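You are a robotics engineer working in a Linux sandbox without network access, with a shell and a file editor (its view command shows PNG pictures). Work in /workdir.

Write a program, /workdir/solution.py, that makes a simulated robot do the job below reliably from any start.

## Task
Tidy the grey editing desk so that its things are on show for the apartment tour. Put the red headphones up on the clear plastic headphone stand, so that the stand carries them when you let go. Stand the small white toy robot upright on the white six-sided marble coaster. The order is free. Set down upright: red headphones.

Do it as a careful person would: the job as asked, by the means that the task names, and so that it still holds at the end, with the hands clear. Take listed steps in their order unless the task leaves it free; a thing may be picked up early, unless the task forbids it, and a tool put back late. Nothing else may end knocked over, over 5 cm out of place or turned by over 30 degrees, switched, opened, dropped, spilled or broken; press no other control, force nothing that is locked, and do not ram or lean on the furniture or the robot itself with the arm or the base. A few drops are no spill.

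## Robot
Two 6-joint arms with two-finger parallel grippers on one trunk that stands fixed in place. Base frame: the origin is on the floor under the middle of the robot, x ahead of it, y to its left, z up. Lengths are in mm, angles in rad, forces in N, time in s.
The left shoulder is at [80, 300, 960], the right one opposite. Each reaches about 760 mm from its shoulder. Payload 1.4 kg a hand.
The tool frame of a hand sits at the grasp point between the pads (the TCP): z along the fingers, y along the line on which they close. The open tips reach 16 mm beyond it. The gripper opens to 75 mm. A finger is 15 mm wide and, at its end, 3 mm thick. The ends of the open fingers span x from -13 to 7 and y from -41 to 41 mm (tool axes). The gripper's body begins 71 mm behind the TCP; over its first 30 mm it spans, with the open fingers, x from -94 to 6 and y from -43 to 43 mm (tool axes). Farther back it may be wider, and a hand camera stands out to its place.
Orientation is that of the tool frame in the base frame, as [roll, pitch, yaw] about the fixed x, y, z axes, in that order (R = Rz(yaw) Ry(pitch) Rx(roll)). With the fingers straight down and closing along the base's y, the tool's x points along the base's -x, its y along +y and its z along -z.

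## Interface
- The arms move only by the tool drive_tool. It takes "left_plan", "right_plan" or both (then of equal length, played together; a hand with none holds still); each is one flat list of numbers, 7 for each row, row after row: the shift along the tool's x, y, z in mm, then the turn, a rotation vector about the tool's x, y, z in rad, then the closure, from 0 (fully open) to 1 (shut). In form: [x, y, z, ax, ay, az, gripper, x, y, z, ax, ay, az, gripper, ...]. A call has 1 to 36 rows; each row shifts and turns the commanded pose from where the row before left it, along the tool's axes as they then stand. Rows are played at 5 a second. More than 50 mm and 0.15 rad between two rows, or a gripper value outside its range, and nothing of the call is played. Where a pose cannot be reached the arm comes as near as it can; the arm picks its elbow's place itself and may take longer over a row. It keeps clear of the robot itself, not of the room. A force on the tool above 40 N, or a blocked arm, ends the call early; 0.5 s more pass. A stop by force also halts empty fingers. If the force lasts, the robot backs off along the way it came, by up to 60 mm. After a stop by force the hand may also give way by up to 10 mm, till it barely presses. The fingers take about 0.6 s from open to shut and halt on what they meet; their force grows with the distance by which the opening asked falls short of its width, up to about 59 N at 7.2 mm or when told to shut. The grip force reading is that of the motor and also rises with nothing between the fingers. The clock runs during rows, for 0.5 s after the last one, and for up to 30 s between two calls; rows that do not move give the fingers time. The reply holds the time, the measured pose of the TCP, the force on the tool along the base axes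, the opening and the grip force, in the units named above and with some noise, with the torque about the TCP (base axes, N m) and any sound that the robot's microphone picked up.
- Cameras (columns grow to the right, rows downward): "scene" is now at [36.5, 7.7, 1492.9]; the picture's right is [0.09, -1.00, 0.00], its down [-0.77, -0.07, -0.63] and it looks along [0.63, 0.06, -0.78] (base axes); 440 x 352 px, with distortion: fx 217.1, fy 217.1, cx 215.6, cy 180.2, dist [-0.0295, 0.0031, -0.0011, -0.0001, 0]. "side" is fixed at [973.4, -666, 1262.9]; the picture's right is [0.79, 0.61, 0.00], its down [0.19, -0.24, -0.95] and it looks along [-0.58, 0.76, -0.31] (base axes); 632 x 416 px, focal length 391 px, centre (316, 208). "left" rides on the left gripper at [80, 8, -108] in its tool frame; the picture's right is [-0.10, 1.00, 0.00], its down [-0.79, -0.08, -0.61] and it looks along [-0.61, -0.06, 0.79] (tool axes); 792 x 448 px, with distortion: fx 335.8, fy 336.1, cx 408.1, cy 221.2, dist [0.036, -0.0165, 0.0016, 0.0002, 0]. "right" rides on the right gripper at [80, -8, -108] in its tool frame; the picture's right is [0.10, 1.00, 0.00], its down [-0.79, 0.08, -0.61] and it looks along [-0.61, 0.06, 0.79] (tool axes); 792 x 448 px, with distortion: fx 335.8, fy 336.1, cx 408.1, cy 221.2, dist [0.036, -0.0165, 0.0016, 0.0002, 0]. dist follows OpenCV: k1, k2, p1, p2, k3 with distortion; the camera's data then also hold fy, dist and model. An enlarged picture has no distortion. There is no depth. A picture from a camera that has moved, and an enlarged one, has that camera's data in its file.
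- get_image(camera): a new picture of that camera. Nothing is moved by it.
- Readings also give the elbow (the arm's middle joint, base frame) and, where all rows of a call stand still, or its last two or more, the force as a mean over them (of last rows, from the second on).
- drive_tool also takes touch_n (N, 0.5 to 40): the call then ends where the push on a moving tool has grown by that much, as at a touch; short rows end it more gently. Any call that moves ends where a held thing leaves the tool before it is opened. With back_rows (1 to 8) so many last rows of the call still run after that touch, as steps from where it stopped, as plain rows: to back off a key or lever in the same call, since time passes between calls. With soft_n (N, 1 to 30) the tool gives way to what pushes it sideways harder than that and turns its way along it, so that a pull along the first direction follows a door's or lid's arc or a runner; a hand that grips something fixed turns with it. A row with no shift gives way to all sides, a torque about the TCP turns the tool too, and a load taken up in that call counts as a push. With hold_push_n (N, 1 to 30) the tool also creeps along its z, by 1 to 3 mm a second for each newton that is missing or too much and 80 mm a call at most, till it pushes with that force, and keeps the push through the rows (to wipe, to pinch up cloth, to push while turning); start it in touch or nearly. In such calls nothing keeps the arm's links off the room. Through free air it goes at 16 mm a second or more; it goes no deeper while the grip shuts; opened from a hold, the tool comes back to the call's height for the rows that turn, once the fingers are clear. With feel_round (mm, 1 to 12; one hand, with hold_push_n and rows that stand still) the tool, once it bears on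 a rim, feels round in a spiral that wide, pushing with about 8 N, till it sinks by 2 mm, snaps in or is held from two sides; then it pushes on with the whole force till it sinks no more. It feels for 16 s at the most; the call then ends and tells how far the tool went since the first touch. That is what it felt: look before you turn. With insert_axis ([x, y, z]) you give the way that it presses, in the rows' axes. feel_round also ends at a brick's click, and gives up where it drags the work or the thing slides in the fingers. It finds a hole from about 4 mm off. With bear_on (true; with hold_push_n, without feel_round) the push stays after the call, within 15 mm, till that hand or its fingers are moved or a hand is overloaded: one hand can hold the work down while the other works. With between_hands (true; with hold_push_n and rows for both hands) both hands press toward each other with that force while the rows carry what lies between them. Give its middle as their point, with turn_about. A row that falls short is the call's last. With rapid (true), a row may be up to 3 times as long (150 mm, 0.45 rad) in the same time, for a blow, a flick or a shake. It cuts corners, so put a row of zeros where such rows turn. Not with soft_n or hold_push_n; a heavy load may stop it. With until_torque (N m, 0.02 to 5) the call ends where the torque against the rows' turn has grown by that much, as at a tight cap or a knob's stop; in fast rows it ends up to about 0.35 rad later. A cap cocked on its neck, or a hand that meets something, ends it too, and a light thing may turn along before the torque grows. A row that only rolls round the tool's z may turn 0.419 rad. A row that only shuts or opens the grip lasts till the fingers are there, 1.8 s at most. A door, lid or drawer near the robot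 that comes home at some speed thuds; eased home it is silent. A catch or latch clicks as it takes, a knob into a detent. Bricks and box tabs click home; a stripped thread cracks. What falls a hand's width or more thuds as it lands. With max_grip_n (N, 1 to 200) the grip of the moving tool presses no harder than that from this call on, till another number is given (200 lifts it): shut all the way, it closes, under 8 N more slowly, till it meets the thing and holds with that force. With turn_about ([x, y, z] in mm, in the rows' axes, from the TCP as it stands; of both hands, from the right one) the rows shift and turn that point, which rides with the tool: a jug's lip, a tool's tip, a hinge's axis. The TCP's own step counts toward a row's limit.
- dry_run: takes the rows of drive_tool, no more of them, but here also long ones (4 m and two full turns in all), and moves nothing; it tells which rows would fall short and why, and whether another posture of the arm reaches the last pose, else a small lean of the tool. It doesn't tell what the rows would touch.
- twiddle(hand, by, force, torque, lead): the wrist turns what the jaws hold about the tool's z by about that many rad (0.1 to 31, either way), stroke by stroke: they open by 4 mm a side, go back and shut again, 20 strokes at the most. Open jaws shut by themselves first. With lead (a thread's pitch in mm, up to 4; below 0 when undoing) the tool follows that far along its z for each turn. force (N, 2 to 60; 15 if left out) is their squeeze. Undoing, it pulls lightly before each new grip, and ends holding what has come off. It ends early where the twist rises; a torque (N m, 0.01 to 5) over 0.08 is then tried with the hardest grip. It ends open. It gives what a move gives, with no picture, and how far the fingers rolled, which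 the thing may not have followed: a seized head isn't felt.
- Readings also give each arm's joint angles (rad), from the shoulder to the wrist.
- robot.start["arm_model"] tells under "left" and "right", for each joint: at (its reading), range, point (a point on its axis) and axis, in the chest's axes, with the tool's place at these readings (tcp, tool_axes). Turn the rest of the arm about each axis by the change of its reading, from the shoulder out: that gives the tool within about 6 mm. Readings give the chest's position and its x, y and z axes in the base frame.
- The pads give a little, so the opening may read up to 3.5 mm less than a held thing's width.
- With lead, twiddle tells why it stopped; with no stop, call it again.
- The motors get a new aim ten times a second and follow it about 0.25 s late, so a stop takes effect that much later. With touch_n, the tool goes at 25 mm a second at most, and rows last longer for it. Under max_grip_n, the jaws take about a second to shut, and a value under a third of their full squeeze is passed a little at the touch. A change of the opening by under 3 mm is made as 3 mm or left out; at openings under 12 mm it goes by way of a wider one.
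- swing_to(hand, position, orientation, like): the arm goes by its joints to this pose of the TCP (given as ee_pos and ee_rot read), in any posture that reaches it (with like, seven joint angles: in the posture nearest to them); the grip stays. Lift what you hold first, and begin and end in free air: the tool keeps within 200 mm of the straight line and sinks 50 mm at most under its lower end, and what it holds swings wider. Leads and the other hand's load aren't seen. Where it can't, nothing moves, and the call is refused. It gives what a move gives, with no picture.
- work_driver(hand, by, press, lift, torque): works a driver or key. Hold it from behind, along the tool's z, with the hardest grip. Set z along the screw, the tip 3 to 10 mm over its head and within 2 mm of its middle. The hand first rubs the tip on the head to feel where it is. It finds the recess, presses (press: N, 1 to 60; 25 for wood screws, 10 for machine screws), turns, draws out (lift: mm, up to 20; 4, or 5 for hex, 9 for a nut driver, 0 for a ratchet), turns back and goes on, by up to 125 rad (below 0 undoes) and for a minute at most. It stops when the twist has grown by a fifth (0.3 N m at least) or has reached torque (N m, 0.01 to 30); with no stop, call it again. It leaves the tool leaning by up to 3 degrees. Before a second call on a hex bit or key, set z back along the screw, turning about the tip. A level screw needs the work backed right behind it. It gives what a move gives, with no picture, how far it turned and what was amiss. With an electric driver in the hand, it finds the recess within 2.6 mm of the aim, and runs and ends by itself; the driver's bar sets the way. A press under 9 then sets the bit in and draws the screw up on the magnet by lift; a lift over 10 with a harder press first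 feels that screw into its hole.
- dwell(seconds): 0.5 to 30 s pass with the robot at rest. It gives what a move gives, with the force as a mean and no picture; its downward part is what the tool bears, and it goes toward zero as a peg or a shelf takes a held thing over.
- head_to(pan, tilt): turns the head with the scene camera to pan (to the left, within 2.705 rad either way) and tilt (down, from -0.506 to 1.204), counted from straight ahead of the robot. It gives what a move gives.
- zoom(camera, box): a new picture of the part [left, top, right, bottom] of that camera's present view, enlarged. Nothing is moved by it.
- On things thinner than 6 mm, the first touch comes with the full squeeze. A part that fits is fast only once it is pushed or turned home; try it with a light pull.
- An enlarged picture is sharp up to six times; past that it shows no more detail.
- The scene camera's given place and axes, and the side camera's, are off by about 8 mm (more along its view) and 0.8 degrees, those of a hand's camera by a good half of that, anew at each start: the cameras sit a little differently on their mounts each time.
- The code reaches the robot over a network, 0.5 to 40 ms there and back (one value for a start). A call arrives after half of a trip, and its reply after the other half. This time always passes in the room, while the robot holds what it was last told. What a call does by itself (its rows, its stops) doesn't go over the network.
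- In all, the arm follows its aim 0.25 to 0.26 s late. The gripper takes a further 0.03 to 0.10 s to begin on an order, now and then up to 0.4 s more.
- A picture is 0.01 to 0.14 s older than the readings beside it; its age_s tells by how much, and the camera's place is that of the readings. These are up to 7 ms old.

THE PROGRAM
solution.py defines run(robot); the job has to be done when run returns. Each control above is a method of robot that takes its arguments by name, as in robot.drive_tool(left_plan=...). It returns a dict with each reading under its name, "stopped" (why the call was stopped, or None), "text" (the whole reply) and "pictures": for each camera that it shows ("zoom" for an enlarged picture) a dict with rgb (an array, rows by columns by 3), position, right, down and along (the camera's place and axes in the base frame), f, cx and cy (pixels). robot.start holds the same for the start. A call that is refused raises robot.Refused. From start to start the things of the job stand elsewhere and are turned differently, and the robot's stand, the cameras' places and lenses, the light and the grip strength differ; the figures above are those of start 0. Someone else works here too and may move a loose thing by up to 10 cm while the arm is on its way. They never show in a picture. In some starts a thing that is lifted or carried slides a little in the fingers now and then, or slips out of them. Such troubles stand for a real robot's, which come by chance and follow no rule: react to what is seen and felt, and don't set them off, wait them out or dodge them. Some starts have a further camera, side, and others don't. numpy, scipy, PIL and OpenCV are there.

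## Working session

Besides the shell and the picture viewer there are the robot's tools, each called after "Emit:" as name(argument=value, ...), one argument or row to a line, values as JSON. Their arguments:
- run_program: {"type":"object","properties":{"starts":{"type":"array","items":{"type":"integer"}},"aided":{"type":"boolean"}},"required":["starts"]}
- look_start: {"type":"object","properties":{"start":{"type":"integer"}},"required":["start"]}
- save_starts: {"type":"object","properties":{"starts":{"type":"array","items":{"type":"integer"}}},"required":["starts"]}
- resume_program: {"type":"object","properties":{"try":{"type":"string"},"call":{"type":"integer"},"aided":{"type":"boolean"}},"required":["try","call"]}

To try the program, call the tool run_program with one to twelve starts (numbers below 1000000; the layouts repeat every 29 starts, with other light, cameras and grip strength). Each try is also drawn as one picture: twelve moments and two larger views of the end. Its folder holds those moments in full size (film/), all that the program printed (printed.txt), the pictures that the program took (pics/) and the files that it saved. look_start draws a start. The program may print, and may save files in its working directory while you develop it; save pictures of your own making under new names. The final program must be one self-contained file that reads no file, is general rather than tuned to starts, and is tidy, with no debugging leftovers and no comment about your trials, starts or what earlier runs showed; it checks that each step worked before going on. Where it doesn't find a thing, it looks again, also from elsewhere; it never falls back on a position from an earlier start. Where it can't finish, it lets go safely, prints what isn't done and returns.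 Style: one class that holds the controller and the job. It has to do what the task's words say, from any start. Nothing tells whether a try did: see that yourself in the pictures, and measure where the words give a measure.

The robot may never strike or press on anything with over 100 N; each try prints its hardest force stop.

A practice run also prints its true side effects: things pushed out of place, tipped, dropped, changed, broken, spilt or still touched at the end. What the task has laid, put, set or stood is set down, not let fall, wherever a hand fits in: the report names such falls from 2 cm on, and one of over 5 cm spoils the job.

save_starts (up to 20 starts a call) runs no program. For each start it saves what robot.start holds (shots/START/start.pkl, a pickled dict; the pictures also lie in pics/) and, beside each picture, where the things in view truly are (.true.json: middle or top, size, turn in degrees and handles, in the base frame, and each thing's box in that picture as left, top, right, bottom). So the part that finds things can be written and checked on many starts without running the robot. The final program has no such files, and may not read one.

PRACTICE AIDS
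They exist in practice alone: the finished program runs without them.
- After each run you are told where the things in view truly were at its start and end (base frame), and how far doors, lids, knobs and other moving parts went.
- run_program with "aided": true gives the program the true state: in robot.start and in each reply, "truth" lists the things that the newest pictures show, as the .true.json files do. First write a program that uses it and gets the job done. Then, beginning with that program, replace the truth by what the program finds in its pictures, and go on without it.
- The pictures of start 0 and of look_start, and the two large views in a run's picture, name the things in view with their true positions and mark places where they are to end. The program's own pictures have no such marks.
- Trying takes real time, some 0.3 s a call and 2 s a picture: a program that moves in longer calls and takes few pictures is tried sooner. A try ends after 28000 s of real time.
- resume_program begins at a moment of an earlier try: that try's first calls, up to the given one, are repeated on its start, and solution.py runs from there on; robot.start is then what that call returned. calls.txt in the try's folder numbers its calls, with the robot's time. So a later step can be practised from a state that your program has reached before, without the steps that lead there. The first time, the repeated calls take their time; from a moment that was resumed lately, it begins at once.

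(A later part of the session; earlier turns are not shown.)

Emit:
run_program(
  starts=[27,201,26,28,211,203,24,19],
  aided=true,
)

```text
start 27: the program ran to its end; ended at 152 s after 143 calls; force stops 0; side effects: none; picture: runs/017_start27/film.png
truly, at the start (base frame, mm): red headphones middle [425.0, 28.0, 794.0], turned 45.0 degrees; headphone stand middle [802.0, -187.0, 880.0], turned -146.0 degrees; toy robot middle [674.0, 172.0, 917.0], turned -93.0 degrees; marble coaster middle [574.0, -153.0, 765.0], turned -19.0 degrees; video cable middle [390.0, 434.0, 763.0]; wide video plug middle [273.0, 416.0, 764.0], turned -148.0 degrees; left monitor middle [356.0, 580.0, 935.0], turned -26.0 degrees; memory stick middle [208.0, 530.0, 864.0], turned -41.0 degrees; left monitor screen middle [347.0, 563.0, 1080.0], turned to -0.0 degrees (shut -2.0, open 18.0); right desk drawer middle [560.0, -45.0, 683.0], slid to 0.0 (shut 0.0, open 180.0); right monitor middle [744.0, 192.0, 935.0], turned -66.0 degrees; right monitor screen middle [726.0, 186.0, 1080.0], turned to -0.0 degrees (shut -2.0, open 18.0); left white drawer middle [192.0, 637.0, 792.0], slid to 0.0 (shut 0.0, open 180.0); card reader middle [192.0, 656.0, 868.0], turned -57.0 degrees; plug adapter middle [122.0, 631.0, 863.0], turned -20.0 degrees; right white drawer middle [759.0, 70.0, 792.0], slid to 0.0 (shut 0.0, open 180.0)
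truly, at the end (base frame, mm): red headphones middle [795.0, -191.0, 905.0], turned 38.0 degrees; headphone stand middle [798.0, -192.0, 880.0], turned -146.0 degrees; toy robot middle [579.0, -157.0, 819.0], turned -130.0 degrees; marble coaster middle [574.0, -153.0, 765.0], turned -19.0 degrees; wide video plug middle [273.0, 416.0, 764.0], turned -148.0 degrees; video cable middle [390.0, 434.0, 763.0]; left monitor screen middle [347.0, 563.0, 1080.0], turned to -0.0 degrees (shut -2.0, open 18.0); memory stick middle [208.0, 530.0, 864.0], turned -41.0 degrees; left monitor middle [356.0, 580.0, 935.0], turned -26.0 degrees; charging cable middle [580.0, 306.0, 763.0]; card reader middle [192.0, 656.0, 868.0], turned -57.0 degrees; left white drawer middle [192.0, 637.0, 792.0], slid to 0.0 (shut 0.0, open 180.0); plug adapter middle [122.0, 631.0, 863.0], turned -20.0 degrees; right monitor screen middle [726.0, 186.0, 1080.0], turned to -0.1 degrees (shut -2.0, open 18.0); right desk drawer middle [560.0, -45.0, 683.0], slid to 0.0 (shut 0.0, open 180.0)
truly, parts that move: left monitor screen turns from -2 (shut) to 18 (open) degrees: -0 at the start, -0 to -0 on the way, -0 at the end; right desk drawer slides from 0 (shut) to 180 (open) mm: 0 at the start, 0 to 0 on the way, 0 at the end; right monitor screen turns from -2 (shut) to 18 (open) degrees: -0 at the start, -0.1 to -0 on the way, -0.1 at the end; left white drawer slides from 0 (shut) to 180 (open) mm: 0 at the start, 0 to 0 on the way, 0 at the end; right white drawer slides from 0 (shut) to 180 (open) mm: 0 at the start, 0 to 0 on the way, 0 at the end; left monitor power button slides from 0 (shut) to 2 (open) mm: -0 at the start, -0 to -0 on the way, -0 at the end; right monitor power button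 slides from 0 (shut) to 2 (open) mm: -0 at the start, -0 to -0 on the way, -0 at the end; printer power button slides from 0 (shut) to 2 (open) mm: -0 at the start, -0 to -0 on the way, -0 at the end
Setback: the headphones did not come to rest where it should.
Done: the headphones on the stand.
Done: the toy on the coaster.
calls 143 cpu 39

start 201: the program ran to its end; ended at 114 s after 109 calls; force stops 0; side effects: none; picture: runs/017_start201/film.png
truly, at the start (base frame, mm): red headphones middle [425.0, 28.0, 794.0], turned 45.0 degrees; headphone stand middle [802.0, -187.0, 880.0], turned -146.0 degrees; toy robot middle [674.0, 172.0, 917.0], turned -93.0 degrees; marble coaster middle [574.0, -153.0, 765.0], turned -19.0 degrees; wide video plug middle [273.0, 416.0, 764.0], turned -148.0 degrees; left monitor middle [356.0, 580.0, 935.0], turned -26.0 degrees; memory stick middle [208.0, 530.0, 864.0], turned -41.0 degrees; left monitor screen middle [347.0, 563.0, 1080.0], turned to -0.0 degrees (shut -2.0, open 18.0); right desk drawer middle [560.0, -45.0, 683.0], slid to 0.0 (shut 0.0, open 180.0); right monitor middle [744.0, 192.0, 935.0], turned -66.0 degrees; right monitor screen middle [726.0, 186.0, 1080.0], turned to -0.0 degrees (shut -2.0, open 18.0); left white drawer middle [192.0, 637.0, 792.0], slid to 0.0 (shut 0.0, open 180.0); right white drawer middle [759.0, 70.0, 792.0], slid to 0.0 (shut 0.0, open 180.0)
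truly, at the end (base frame, mm): red headphones middle [808.0, -194.0, 905.0], turned 50.0 degrees; headphone stand middle [802.0, -187.0, 880.0], turned -146.0 degrees; toy robot middle [577.0, -157.0, 819.0], turned -130.0 degrees; marble coaster middle [574.0, -153.0, 765.0], turned -19.0 degrees; wide video plug middle [273.0, 416.0, 764.0], turned -148.0 degrees; video cable middle [390.0, 434.0, 763.0]; left monitor screen middle [347.0, 563.0, 1080.0], turned to -0.0 degrees (shut -2.0, open 18.0); memory stick middle [208.0, 530.0, 864.0], turned -41.0 degrees; left monitor middle [356.0, 580.0, 935.0], turned -26.0 degrees; charging cable middle [580.0, 306.0, 763.0]; left white drawer middle [192.0, 637.0, 792.0], slid to 0.0 (shut 0.0, open 180.0); right monitor screen middle [726.0, 186.0, 1080.0], turned to -0.1 degrees (shut -2.0, open 18.0); right desk drawer middle [560.0, -45.0, 683.0], slid to 0.0 (shut 0.0, open 180.0)
truly, parts that move: left monitor screen turns from -2 (shut) to 18 (open) degrees: -0 at the start, -0 to -0 on the way, -0 at the end; right desk drawer slides from 0 (shut) to 180 (open) mm: 0 at the start, 0 to 0 on the way, 0 at the end; right monitor screen turns from -2 (shut) to 18 (open) degrees: -0 at the start, -0.1 to -0 on the way, -0.1 at the end; left white drawer slides from 0 (shut) to 180 (open) mm: 0 at the start, 0 to 0 on the way, 0 at the end; right white drawer slides from 0 (shut) to 180 (open) mm: 0 at the start, 0 to 0 on the way, 0 at the end; left monitor power button slides from 0 (shut) to 2 (open) mm: -0 at the start, -0 to -0 on the way, -0 at the end; right monitor power button slides from 0 (shut) to 2 (open) mm: -0 at the start, -0 to -0 on the way, -0 at the end; printer print button slides from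 0 (shut) to 2 (open) mm: -0 at the start, -0 to -0 on the way, -0 at the end
Done: the headphones on the stand.
Done: the toy on the coaster.
calls 109 cpu 30

start 26: the program ran to its end; ended at 92 s after 98 calls; force stops 0; side effects: none; picture: runs/017_start26/film.png
truly, at the start (base frame, mm): red headphones middle [425.0, 28.0, 794.0], turned 45.0 degrees; headphone stand middle [664.0, -298.0, 880.0], turned 111.0 degrees; toy robot middle [674.0, 172.0, 917.0], turned -93.0 degrees; marble coaster middle [594.0, -147.0, 765.0], turned 35.0 degrees; wide video plug middle [273.0, 416.0, 764.0], turned -148.0 degrees; left monitor middle [356.0, 580.0, 935.0], turned -26.0 degrees; memory stick middle [208.0, 530.0, 864.0], turned -41.0 degrees; left monitor screen middle [347.0, 563.0, 1080.0], turned to -0.0 degrees (shut -2.0, open 18.0); right desk drawer middle [560.0, -45.0, 683.0], slid to 0.0 (shut 0.0, open 180.0); right monitor middle [744.0, 192.0, 935.0], turned -66.0 degrees; right monitor screen middle [726.0, 186.0, 1080.0], turned to -0.0 degrees (shut -2.0, open 18.0); left white drawer middle [192.0, 637.0, 792.0], slid to 0.0 (shut 0.0, open 180.0); card reader middle [192.0, 656.0, 868.0], turned -57.0 degrees; plug adapter middle [122.0, 631.0, 863.0], turned -20.0 degrees; right white drawer middle [759.0, 70.0, 792.0], slid to 0.0 (shut 0.0, open 180.0)
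truly, at the end (base frame, mm): red headphones middle [663.0, -298.0, 904.0], turned 78.0 degrees; headphone stand middle [664.0, -298.0, 880.0], turned 111.0 degrees; toy robot middle [596.0, -147.0, 819.0], turned -129.0 degrees; marble coaster middle [594.0, -147.0, 765.0], turned 35.0 degrees; wide video plug middle [273.0, 416.0, 764.0], turned -148.0 degrees; left monitor screen middle [347.0, 563.0, 1080.0], turned to -0.0 degrees (shut -2.0, open 18.0); memory stick middle [208.0, 530.0, 864.0], turned -41.0 degrees; left monitor middle [356.0, 580.0, 935.0], turned -26.0 degrees; charging cable middle [580.0, 306.0, 763.0]; card reader middle [192.0, 656.0, 868.0], turned -57.0 degrees; left white drawer middle [192.0, 637.0, 792.0], slid to 0.0 (shut 0.0, open 180.0); plug adapter middle [122.0, 631.0, 863.0], turned -20.0 degrees; right monitor screen middle [726.0, 186.0, 1080.0], turned to -0.1 degrees (shut -2.0, open 18.0); right desk drawer middle [560.0, -45.0, 683.0], slid to 0.0 (shut 0.0, open 180.0); right monitor middle [744.0, 192.0, 935.0], turned -66.0 degrees
truly, parts that move: left monitor screen turns from -2 (shut) to 18 (open) degrees: -0 at the start, -0 to -0 on the way, -0 at the end; right desk drawer slides from 0 (shut) to 180 (open) mm: 0 at the start, 0 to 0 on the way, 0 at the end; right monitor screen turns from -2 (shut) to 18 (open) degrees: -0 at the start, -0.1 to -0 on the way, -0.1 at the end; left white drawer slides from 0 (shut) to 180 (open) mm: 0 at the start, 0 to 0 on the way, 0 at the end; right white drawer slides from 0 (shut) to 180 (open) mm: 0 at the start, 0 to 0 on the way, 0 at the end; left monitor power button slides from 0 (shut) to 2 (open) mm: -0 at the start, -0 to -0 on the way, -0 at the end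; right monitor power button slides from 0 (shut) to 2 (open) mm: -0 at the start, -0 to -0 on the way, -0 at the end; printer print button slides from 0 (shut) to 2 (open) mm: -0 at the start, -0 to -0 on the way, -0 at the end
Done: the headphones on the stand.
Done: the toy on the coaster.
calls 98 cpu 19

start 28: the program ran to its end; ended at 97 s after 98 calls; force stops 0; side effects: none; picture: runs/017_start28/film.png
truly, at the start (base frame, mm): red headphones middle [425.0, 28.0, 794.0], turned 45.0 degrees; headphone stand middle [804.0, -211.0, 880.0], turned -114.0 degrees; toy robot middle [674.0, 172.0, 917.0], turned -93.0 degrees; marble coaster middle [599.0, -141.0, 765.0], turned 51.0 degrees; video cable middle [390.0, 434.0, 763.0]; wide video plug middle [273.0, 416.0, 764.0], turned -148.0 degrees; left monitor middle [356.0, 580.0, 935.0], turned -26.0 degrees; memory stick middle [208.0, 530.0, 864.0], turned -41.0 degrees; left monitor screen middle [347.0, 563.0, 1080.0], turned to -0.0 degrees (shut -2.0, open 18.0); right desk drawer middle [560.0, -45.0, 683.0], slid to 0.0 (shut 0.0, open 180.0); right monitor middle [744.0, 192.0, 935.0], turned -66.0 degrees; left desk drawer middle [104.0, 411.0, 683.0], slid to 0.0 (shut 0.0, open 300.0); right monitor screen middle [726.0, 186.0, 1080.0], turned to -0.0 degrees (shut -2.0, open 18.0); left white drawer middle [192.0, 637.0, 792.0], slid to 0.0 (shut 0.0, open 180.0); card reader middle [192.0, 656.0, 868.0], turned -57.0 degrees; right white drawer middle [759.0, 70.0, 792.0], slid to 0.0 (shut 0.0, open 180.0)
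truly, at the end (base frame, mm): red headphones middle [804.0, -212.0, 905.0], turned 102.0 degrees; headphone stand middle [804.0, -211.0, 880.0], turned -114.0 degrees; toy robot middle [602.0, -133.0, 819.0], turned -132.0 degrees; marble coaster middle [599.0, -141.0, 765.0], turned 51.0 degrees; wide video plug middle [273.0, 416.0, 764.0], turned -148.0 degrees; video cable middle [390.0, 434.0, 763.0]; left monitor screen middle [347.0, 563.0, 1080.0], turned to -0.0 degrees (shut -2.0, open 18.0); memory stick middle [208.0, 530.0, 864.0], turned -41.0 degrees; left monitor middle [356.0, 580.0, 935.0], turned -26.0 degrees; charging cable middle [580.0, 306.0, 763.0]; card reader middle [192.0, 656.0, 868.0], turned -57.0 degrees; left desk drawer middle [104.0, 411.0, 683.0], slid to 0.0 (shut 0.0, open 300.0); left white drawer middle [192.0, 637.0, 792.0], slid to 0.0 (shut 0.0, open 180.0); right monitor screen middle [726.0, 186.0, 1080.0], turned to -0.1 degrees (shut -2.0, open 18.0); right desk drawer middle [560.0, -45.0, 683.0], slid to 0.0 (shut 0.0, open 180.0); right monitor middle [744.0, 192.0, 935.0], turned -66.0 degrees
truly, parts that move: left monitor screen turns from -2 (shut) to 18 (open) degrees: -0 at the start, -0 to -0 on the way, -0 at the end; right desk drawer slides from 0 (shut) to 180 (open) mm: 0 at the start, 0 to 0 on the way, 0 at the end; left desk drawer slides from 0 (shut) to 300 (open) mm: 0 at the start, 0 to 0 on the way, 0 at the end; right monitor screen turns from -2 (shut) to 18 (open) degrees: -0 at the start, -0.1 to -0 on the way, -0.1 at the end; left white drawer slides from 0 (shut) to 180 (open) mm: 0 at the start, 0 to 0 on the way, 0 at the end; right white drawer slides from 0 (shut) to 180 (open) mm: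 0 at the start, 0 to 0 on the way, 0 at the end; left monitor power button slides from 0 (shut) to 2 (open) mm: -0 at the start, -0 to -0 on the way, -0 at the end; right monitor power button slides from 0 (shut) to 2 (open) mm: -0 at the start, -0 to -0 on the way, -0 at the end
Done: the headphones on the stand.
Done: the toy on the coaster.
calls 98 cpu 20

start 211: the program ran to its end; ended at 294 s after 251 calls; force stops 0; side effects: none; picture: runs/017_start211/film.png
truly, at the start (base frame, mm): red headphones middle [425.0, 28.0, 794.0], turned 45.0 degrees; headphone stand middle [643.0, -308.0, 880.0], turned -38.0 degrees; toy robot middle [674.0, 172.0, 917.0], turned -93.0 degrees; marble coaster middle [619.0, -76.0, 765.0], turned 152.0 degrees; wide video plug middle [273.0, 416.0, 764.0], turned -148.0 degrees; charging cable middle [580.0, 306.0, 763.0]; left monitor power button middle [562.0, 442.0, 936.0], slid to -0.0 (shut 0.0, open 2.0); left monitor middle [356.0, 580.0, 935.0], turned -26.0 degrees; memory stick middle [208.0, 530.0, 864.0], turned -41.0 degrees; left monitor screen middle [347.0, 563.0, 1080.0], turned to -0.0 degrees (shut -2.0, open 18.0); right desk drawer middle [560.0, -45.0, 683.0], slid to 0.0 (shut 0.0, open 180.0); right monitor middle [744.0, 192.0, 935.0], turned -66.0 degrees; right monitor screen middle [726.0, 186.0, 1080.0], turned to -0.0 degrees (shut -2.0, open 18.0); left white drawer middle [192.0, 637.0, 792.0], slid to 0.0 (shut 0.0, open 180.0); printer power button middle [794.0, -391.0, 777.0], slid to -0.0 (shut 0.0, open 2.0); right white drawer middle [759.0, 70.0, 792.0], slid to 0.0 (shut 0.0, open 180.0)
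truly, at the end (base frame, mm): red headphones middle [638.0, -306.0, 905.0], turned 83.0 degrees; headphone stand middle [643.0, -308.0, 880.0], turned -38.0 degrees; toy robot middle [624.0, -92.0, 819.0], turned -119.0 degrees; marble coaster middle [619.0, -76.0, 765.0], turned 152.0 degrees; wide video plug middle [273.0, 416.0, 764.0], turned -148.0 degrees; left monitor screen middle [347.0, 563.0, 1080.0], turned to -0.0 degrees (shut -2.0, open 18.0); memory stick middle [208.0, 530.0, 864.0], turned -41.0 degrees; left monitor middle [356.0, 580.0, 935.0], turned -26.0 degrees; charging cable middle [580.0, 306.0, 763.0]; left white drawer middle [192.0, 637.0, 792.0], slid to 0.0 (shut 0.0, open 180.0); right monitor screen middle [726.0, 186.0, 1080.0], turned to -0.1 degrees (shut -2.0, open 18.0); right desk drawer middle [560.0, -45.0, 683.0], slid to 0.0 (shut 0.0, open 180.0)
truly, parts that move: left monitor power button slides from 0 (shut) to 2 (open) mm: -0 at the start, -0 to -0 on the way, -0 at the end; left monitor screen turns from -2 (shut) to 18 (open) degrees: -0 at the start, -0 to -0 on the way, -0 at the end; right desk drawer slides from 0 (shut) to 180 (open) mm: 0 at the start, 0 to 0 on the way, 0 at the end; right monitor screen turns from -2 (shut) to 18 (open) degrees: -0 at the start, -0.1 to -0 on the way, -0.1 at the end; left white drawer slides from 0 (shut) to 180 (open) mm: 0 at the start, 0 to 0 on the way, 0 at the end; printer power button slides from 0 (shut) to 2 (open) mm: -0 at the start, -0 to -0 on the way, -0 at the end; right white drawer slides from 0 (shut) to 180 (open) mm: 0 at the start, 0 to 0 on the way, 0 at the end; right monitor power button slides from 0 (shut) to 2 (open) mm: -0 at the start, -0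 to -0 on the way, -0 at the end
Setback: the toy slipped out of the fingers.
Setback: the left arm was stopped: stopped in row 1 (left hand): the held thing left the tool; the commanded pose is now the measured one.
Setback: the left arm was stopped: out of reach.
Setback: the left arm did not arrive.
Setback: the left arm was stopped: out of reach.
Done: the headphones on the stand.
Done: the toy on the coaster.
calls 251 cpu 75

start 203: the program ran to its end; ended at 96 s after 103 calls; force stops 0; side effects: none; picture: runs/017_start203/film.png
truly, at the start (base frame, mm): red headphones middle [425.0, 28.0, 794.0], turned 45.0 degrees; headphone stand middle [634.0, -265.0, 880.0], turned -151.0 degrees; toy robot middle [674.0, 172.0, 917.0], turned -93.0 degrees; marble coaster middle [695.0, -104.0, 765.0], turned 142.0 degrees; wide video plug middle [273.0, 416.0, 764.0], turned -148.0 degrees; left monitor middle [356.0, 580.0, 935.0], turned -26.0 degrees; memory stick middle [208.0, 530.0, 864.0], turned -41.0 degrees; left monitor screen middle [347.0, 563.0, 1080.0], turned to -0.0 degrees (shut -2.0, open 18.0); right desk drawer middle [560.0, -45.0, 683.0], slid to 0.0 (shut 0.0, open 180.0); right monitor middle [744.0, 192.0, 935.0], turned -66.0 degrees; left desk drawer middle [104.0, 411.0, 683.0], slid to 0.0 (shut 0.0, open 300.0); right monitor screen middle [726.0, 186.0, 1080.0], turned to -0.0 degrees (shut -2.0, open 18.0); left white drawer middle [192.0, 637.0, 792.0], slid to 0.0 (shut 0.0, open 180.0); card reader middle [192.0, 656.0, 868.0], turned -57.0 degrees; plug adapter middle [122.0, 631.0, 863.0], turned -20.0 degrees; right white drawer middle [759.0, 70.0, 792.0], slid to 0.0 (shut 0.0, open 180.0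)
truly, at the end (base frame, mm): red headphones middle [635.0, -265.0, 904.0], turned 94.0 degrees; headphone stand middle [634.0, -265.0, 880.0], turned -151.0 degrees; toy robot middle [696.0, -96.0, 819.0], turned -120.0 degrees; marble coaster middle [695.0, -104.0, 765.0], turned 142.0 degrees; wide video plug middle [273.0, 416.0, 764.0], turned -148.0 degrees; left monitor screen middle [347.0, 563.0, 1080.0], turned to -0.0 degrees (shut -2.0, open 18.0); memory stick middle [208.0, 530.0, 864.0], turned -41.0 degrees; left monitor middle [356.0, 580.0, 935.0], turned -26.0 degrees; charging cable middle [580.0, 306.0, 763.0]; left white drawer middle [192.0, 637.0, 792.0], slid to 0.0 (shut 0.0, open 180.0); right monitor screen middle [726.0, 186.0, 1080.0], turned to -0.1 degrees (shut -2.0, open 18.0); right desk drawer middle [560.0, -45.0, 683.0], slid to 0.0 (shut 0.0, open 180.0); right monitor middle [744.0, 192.0, 935.0], turned -66.0 degrees
truly, parts that move: left monitor screen turns from -2 (shut) to 18 (open) degrees: -0 at the start, -0 to -0 on the way, -0 at the end; right desk drawer slides from 0 (shut) to 180 (open) mm: 0 at the start, 0 to 0 on the way, 0 at the end; left desk drawer slides from 0 (shut) to 300 (open) mm: 0 at the start, 0 to 0 on the way, 0 at the end; right monitor screen turns from -2 (shut) to 18 (open) degrees: -0 at the start, -0.1 to -0 on the way, -0.1 at the end; left white drawer slides from 0 (shut) to 180 (open) mm: 0 at the start, 0 to 0 on the way, 0 at the end; right white drawer slides from 0 (shut) to 180 (open) mm: 0 at the start, 0 to 0 on the way, 0 at the end; left monitor power button slides from 0 (shut) to 2 (open) mm: -0 at the start, -0 to -0 on the way, -0 at the end; right monitor power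 button slides from 0 (shut) to 2 (open) mm: -0 at the start, -0 to -0 on the way, -0 at the end
Done: the headphones on the stand.
Done: the toy on the coaster.
calls 103 cpu 20

start 24: the program ran to its end; ended at 95 s after 101 calls; force stops 0; side effects: none; picture: runs/017_start24/film.png
truly, at the start (base frame, mm): red headphones middle [460.0, 63.0, 794.0], turned 45.0 degrees; headphone stand middle [730.0, -194.0, 880.0], turned -11.0 degrees; toy robot middle [709.0, 207.0, 917.0], turned -93.0 degrees; marble coaster middle [668.0, -46.0, 765.0], turned -43.0 degrees; wide video plug middle [378.0, 467.0, 764.0], turned 144.0 degrees; video cable middle [426.0, 469.0, 763.0]; wide video plug middle [308.0, 451.0, 764.0], turned -148.0 degrees; charging cable middle [616.0, 341.0, 763.0]; memory stick middle [244.0, 565.0, 864.0], turned -41.0 degrees; left monitor middle [392.0, 615.0, 935.0], turned -26.0 degrees; left monitor screen middle [383.0, 599.0, 1080.0], turned to -0.0 degrees (shut -2.0, open 18.0); left desk drawer middle [139.0, 447.0, 683.0], slid to 0.0 (shut 0.0, open 300.0); right monitor middle [779.0, 228.0, 935.0], turned -66.0 degrees; right desk drawer middle [595.0, -9.0, 683.0], slid to 0.0 (shut 0.0, open 180.0); left white drawer middle [228.0, 672.0, 792.0], slid to 0.0 (shut 0.0, open 180.0); right monitor screen middle [762.0, 221.0, 1080.0], turned to -0.0 degrees (shut -2.0, open 18.0)
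truly, at the end (base frame, mm): red headphones middle [731.0, -195.0, 904.0], turned 77.0 degrees; headphone stand middle [730.0, -194.0, 880.0], turned -11.0 degrees; toy robot middle [671.0, -47.0, 819.0], turned -120.0 degrees; marble coaster middle [668.0, -46.0, 765.0], turned -43.0 degrees; wide video plug middle [308.0, 451.0, 764.0], turned -148.0 degrees; wide video plug middle [378.0, 467.0, 764.0], turned 144.0 degrees; video cable middle [426.0, 469.0, 763.0]; memory stick middle [244.0, 565.0, 864.0], turned -41.0 degrees; left monitor screen middle [383.0, 599.0, 1080.0], turned to -0.0 degrees (shut -2.0, open 18.0); left monitor middle [392.0, 615.0, 935.0], turned -26.0 degrees; charging cable middle [616.0, 341.0, 763.0]; left desk drawer middle [139.0, 447.0, 683.0], slid to 0.0 (shut 0.0, open 300.0); card reader middle [228.0, 692.0, 868.0], turned -57.0 degrees; left white drawer middle [228.0, 672.0, 792.0], slid to 0.0 (shut 0.0, open 180.0)
truly, parts that move: left monitor screen turns from -2 (shut) to 18 (open) degrees: -0 at the start, -0 to -0 on the way, -0 at the end; left desk drawer slides from 0 (shut) to 300 (open) mm: 0 at the start, 0 to 0 on the way, 0 at the end; right desk drawer slides from 0 (shut) to 180 (open) mm: 0 at the start, 0 to 0 on the way, 0 at the end; left white drawer slides from 0 (shut) to 180 (open) mm: 0 at the start, 0 to 0 on the way, 0 at the end; right monitor screen turns from -2 (shut) to 18 (open) degrees: -0 at the start, -0.1 to -0 on the way, -0.1 at the end; printer power button slides from 0 (shut) to 2 (open) mm: -0 at the start, -0 to -0 on the way, -0 at the end; left monitor power button slides from 0 (shut) to 2 (open) mm: -0 at the start, -0 to -0 on the way, -0 at the end; right white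 drawer slides from 0 (shut) to 180 (open) mm: 0 at the start, 0 to 0 on the way, 0 at the end
Done: the headphones on the stand.
Done: the toy on the coaster.
calls 101 cpu 19

start 19: the program ran to its end; ended at 100 s after 98 calls; force stops 0; side effects: none; picture: runs/017_start19/film.png
truly, at the start (base frame, mm): red headphones middle [460.0, -7.0, 794.0], turned 45.0 degrees; headphone stand middle [757.0, -323.0, 880.0], turned 64.0 degrees; toy robot middle [709.0, 136.0, 917.0], turned -93.0 degrees; marble coaster middle [694.0, -150.0, 765.0], turned 177.0 degrees; wide video plug middle [308.0, 380.0, 764.0], turned -148.0 degrees; left monitor middle [392.0, 544.0, 935.0], turned -26.0 degrees; charging cable middle [616.0, 270.0, 763.0]; left monitor screen middle [383.0, 528.0, 1080.0], turned to -0.0 degrees (shut -2.0, open 18.0); left desk drawer middle [139.0, 376.0, 683.0], slid to 0.0 (shut 0.0, open 300.0); left white drawer middle [228.0, 601.0, 792.0], slid to 0.0 (shut 0.0, open 180.0); right desk drawer middle [595.0, -80.0, 683.0], slid to 0.0 (shut 0.0, open 180.0); card reader middle [228.0, 621.0, 868.0], turned -57.0 degrees; plug adapter middle [157.0, 595.0, 863.0], turned -20.0 degrees; right monitor middle [779.0, 157.0, 935.0], turned -66.0 degrees; right monitor screen middle [762.0, 150.0, 1080.0], turned to -0.0 degrees (shut -2.0, open 18.0)
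truly, at the end (base frame, mm): red headphones middle [755.0, -324.0, 905.0], turned 82.0 degrees; headphone stand middle [757.0, -324.0, 880.0], turned 64.0 degrees; toy robot middle [684.0, -141.0, 819.0], turned -121.0 degrees; marble coaster middle [694.0, -150.0, 765.0], turned 177.0 degrees; memory stick middle [244.0, 495.0, 864.0], turned -41.0 degrees; wide video plug middle [308.0, 380.0, 764.0], turned -148.0 degrees; left monitor screen middle [383.0, 528.0, 1080.0], turned to -0.0 degrees (shut -2.0, open 18.0); left monitor middle [392.0, 544.0, 935.0], turned -26.0 degrees; card reader middle [228.0, 621.0, 868.0], turned -57.0 degrees; left white drawer middle [228.0, 601.0, 792.0], slid to 0.0 (shut 0.0, open 180.0); left desk drawer middle [139.0, 376.0, 683.0], slid to 0.0 (shut 0.0, open 300.0); charging cable middle [616.0, 270.0, 763.0]; right desk drawer middle [595.0, -80.0, 683.0], slid to 0.0 (shut 0.0, open 180.0)
truly, parts that move: left monitor screen turns from -2 (shut) to 18 (open) degrees: -0 at the start, -0 to -0 on the way, -0 at the end; left desk drawer slides from 0 (shut) to 300 (open) mm: 0 at the start, 0 to 0 on the way, 0 at the end; left white drawer slides from 0 (shut) to 180 (open) mm: 0 at the start, 0 to 0 on the way, 0 at the end; right desk drawer slides from 0 (shut) to 180 (open) mm: 0 at the start, 0 to 0 on the way, 0 at the end; right monitor screen turns from -2 (shut) to 18 (open) degrees: -0 at the start, -0.1 to -0 on the way, -0.1 at the end; left monitor power button slides from 0 (shut) to 2 (open) mm: -0 at the start, -0 to -0 on the way, -0 at the end; right white drawer slides from 0 (shut) to 180 (open) mm: 0 at the start, 0 to 0 on the way, 0 at the end; right monitor power button slides from 0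 (shut) to 2 (open) mm: -0 at the start, -0 to -0 on the way, -0 at the end
Done: the headphones on the stand.
Done: the toy on the coaster.
calls 98 cpu 22
```

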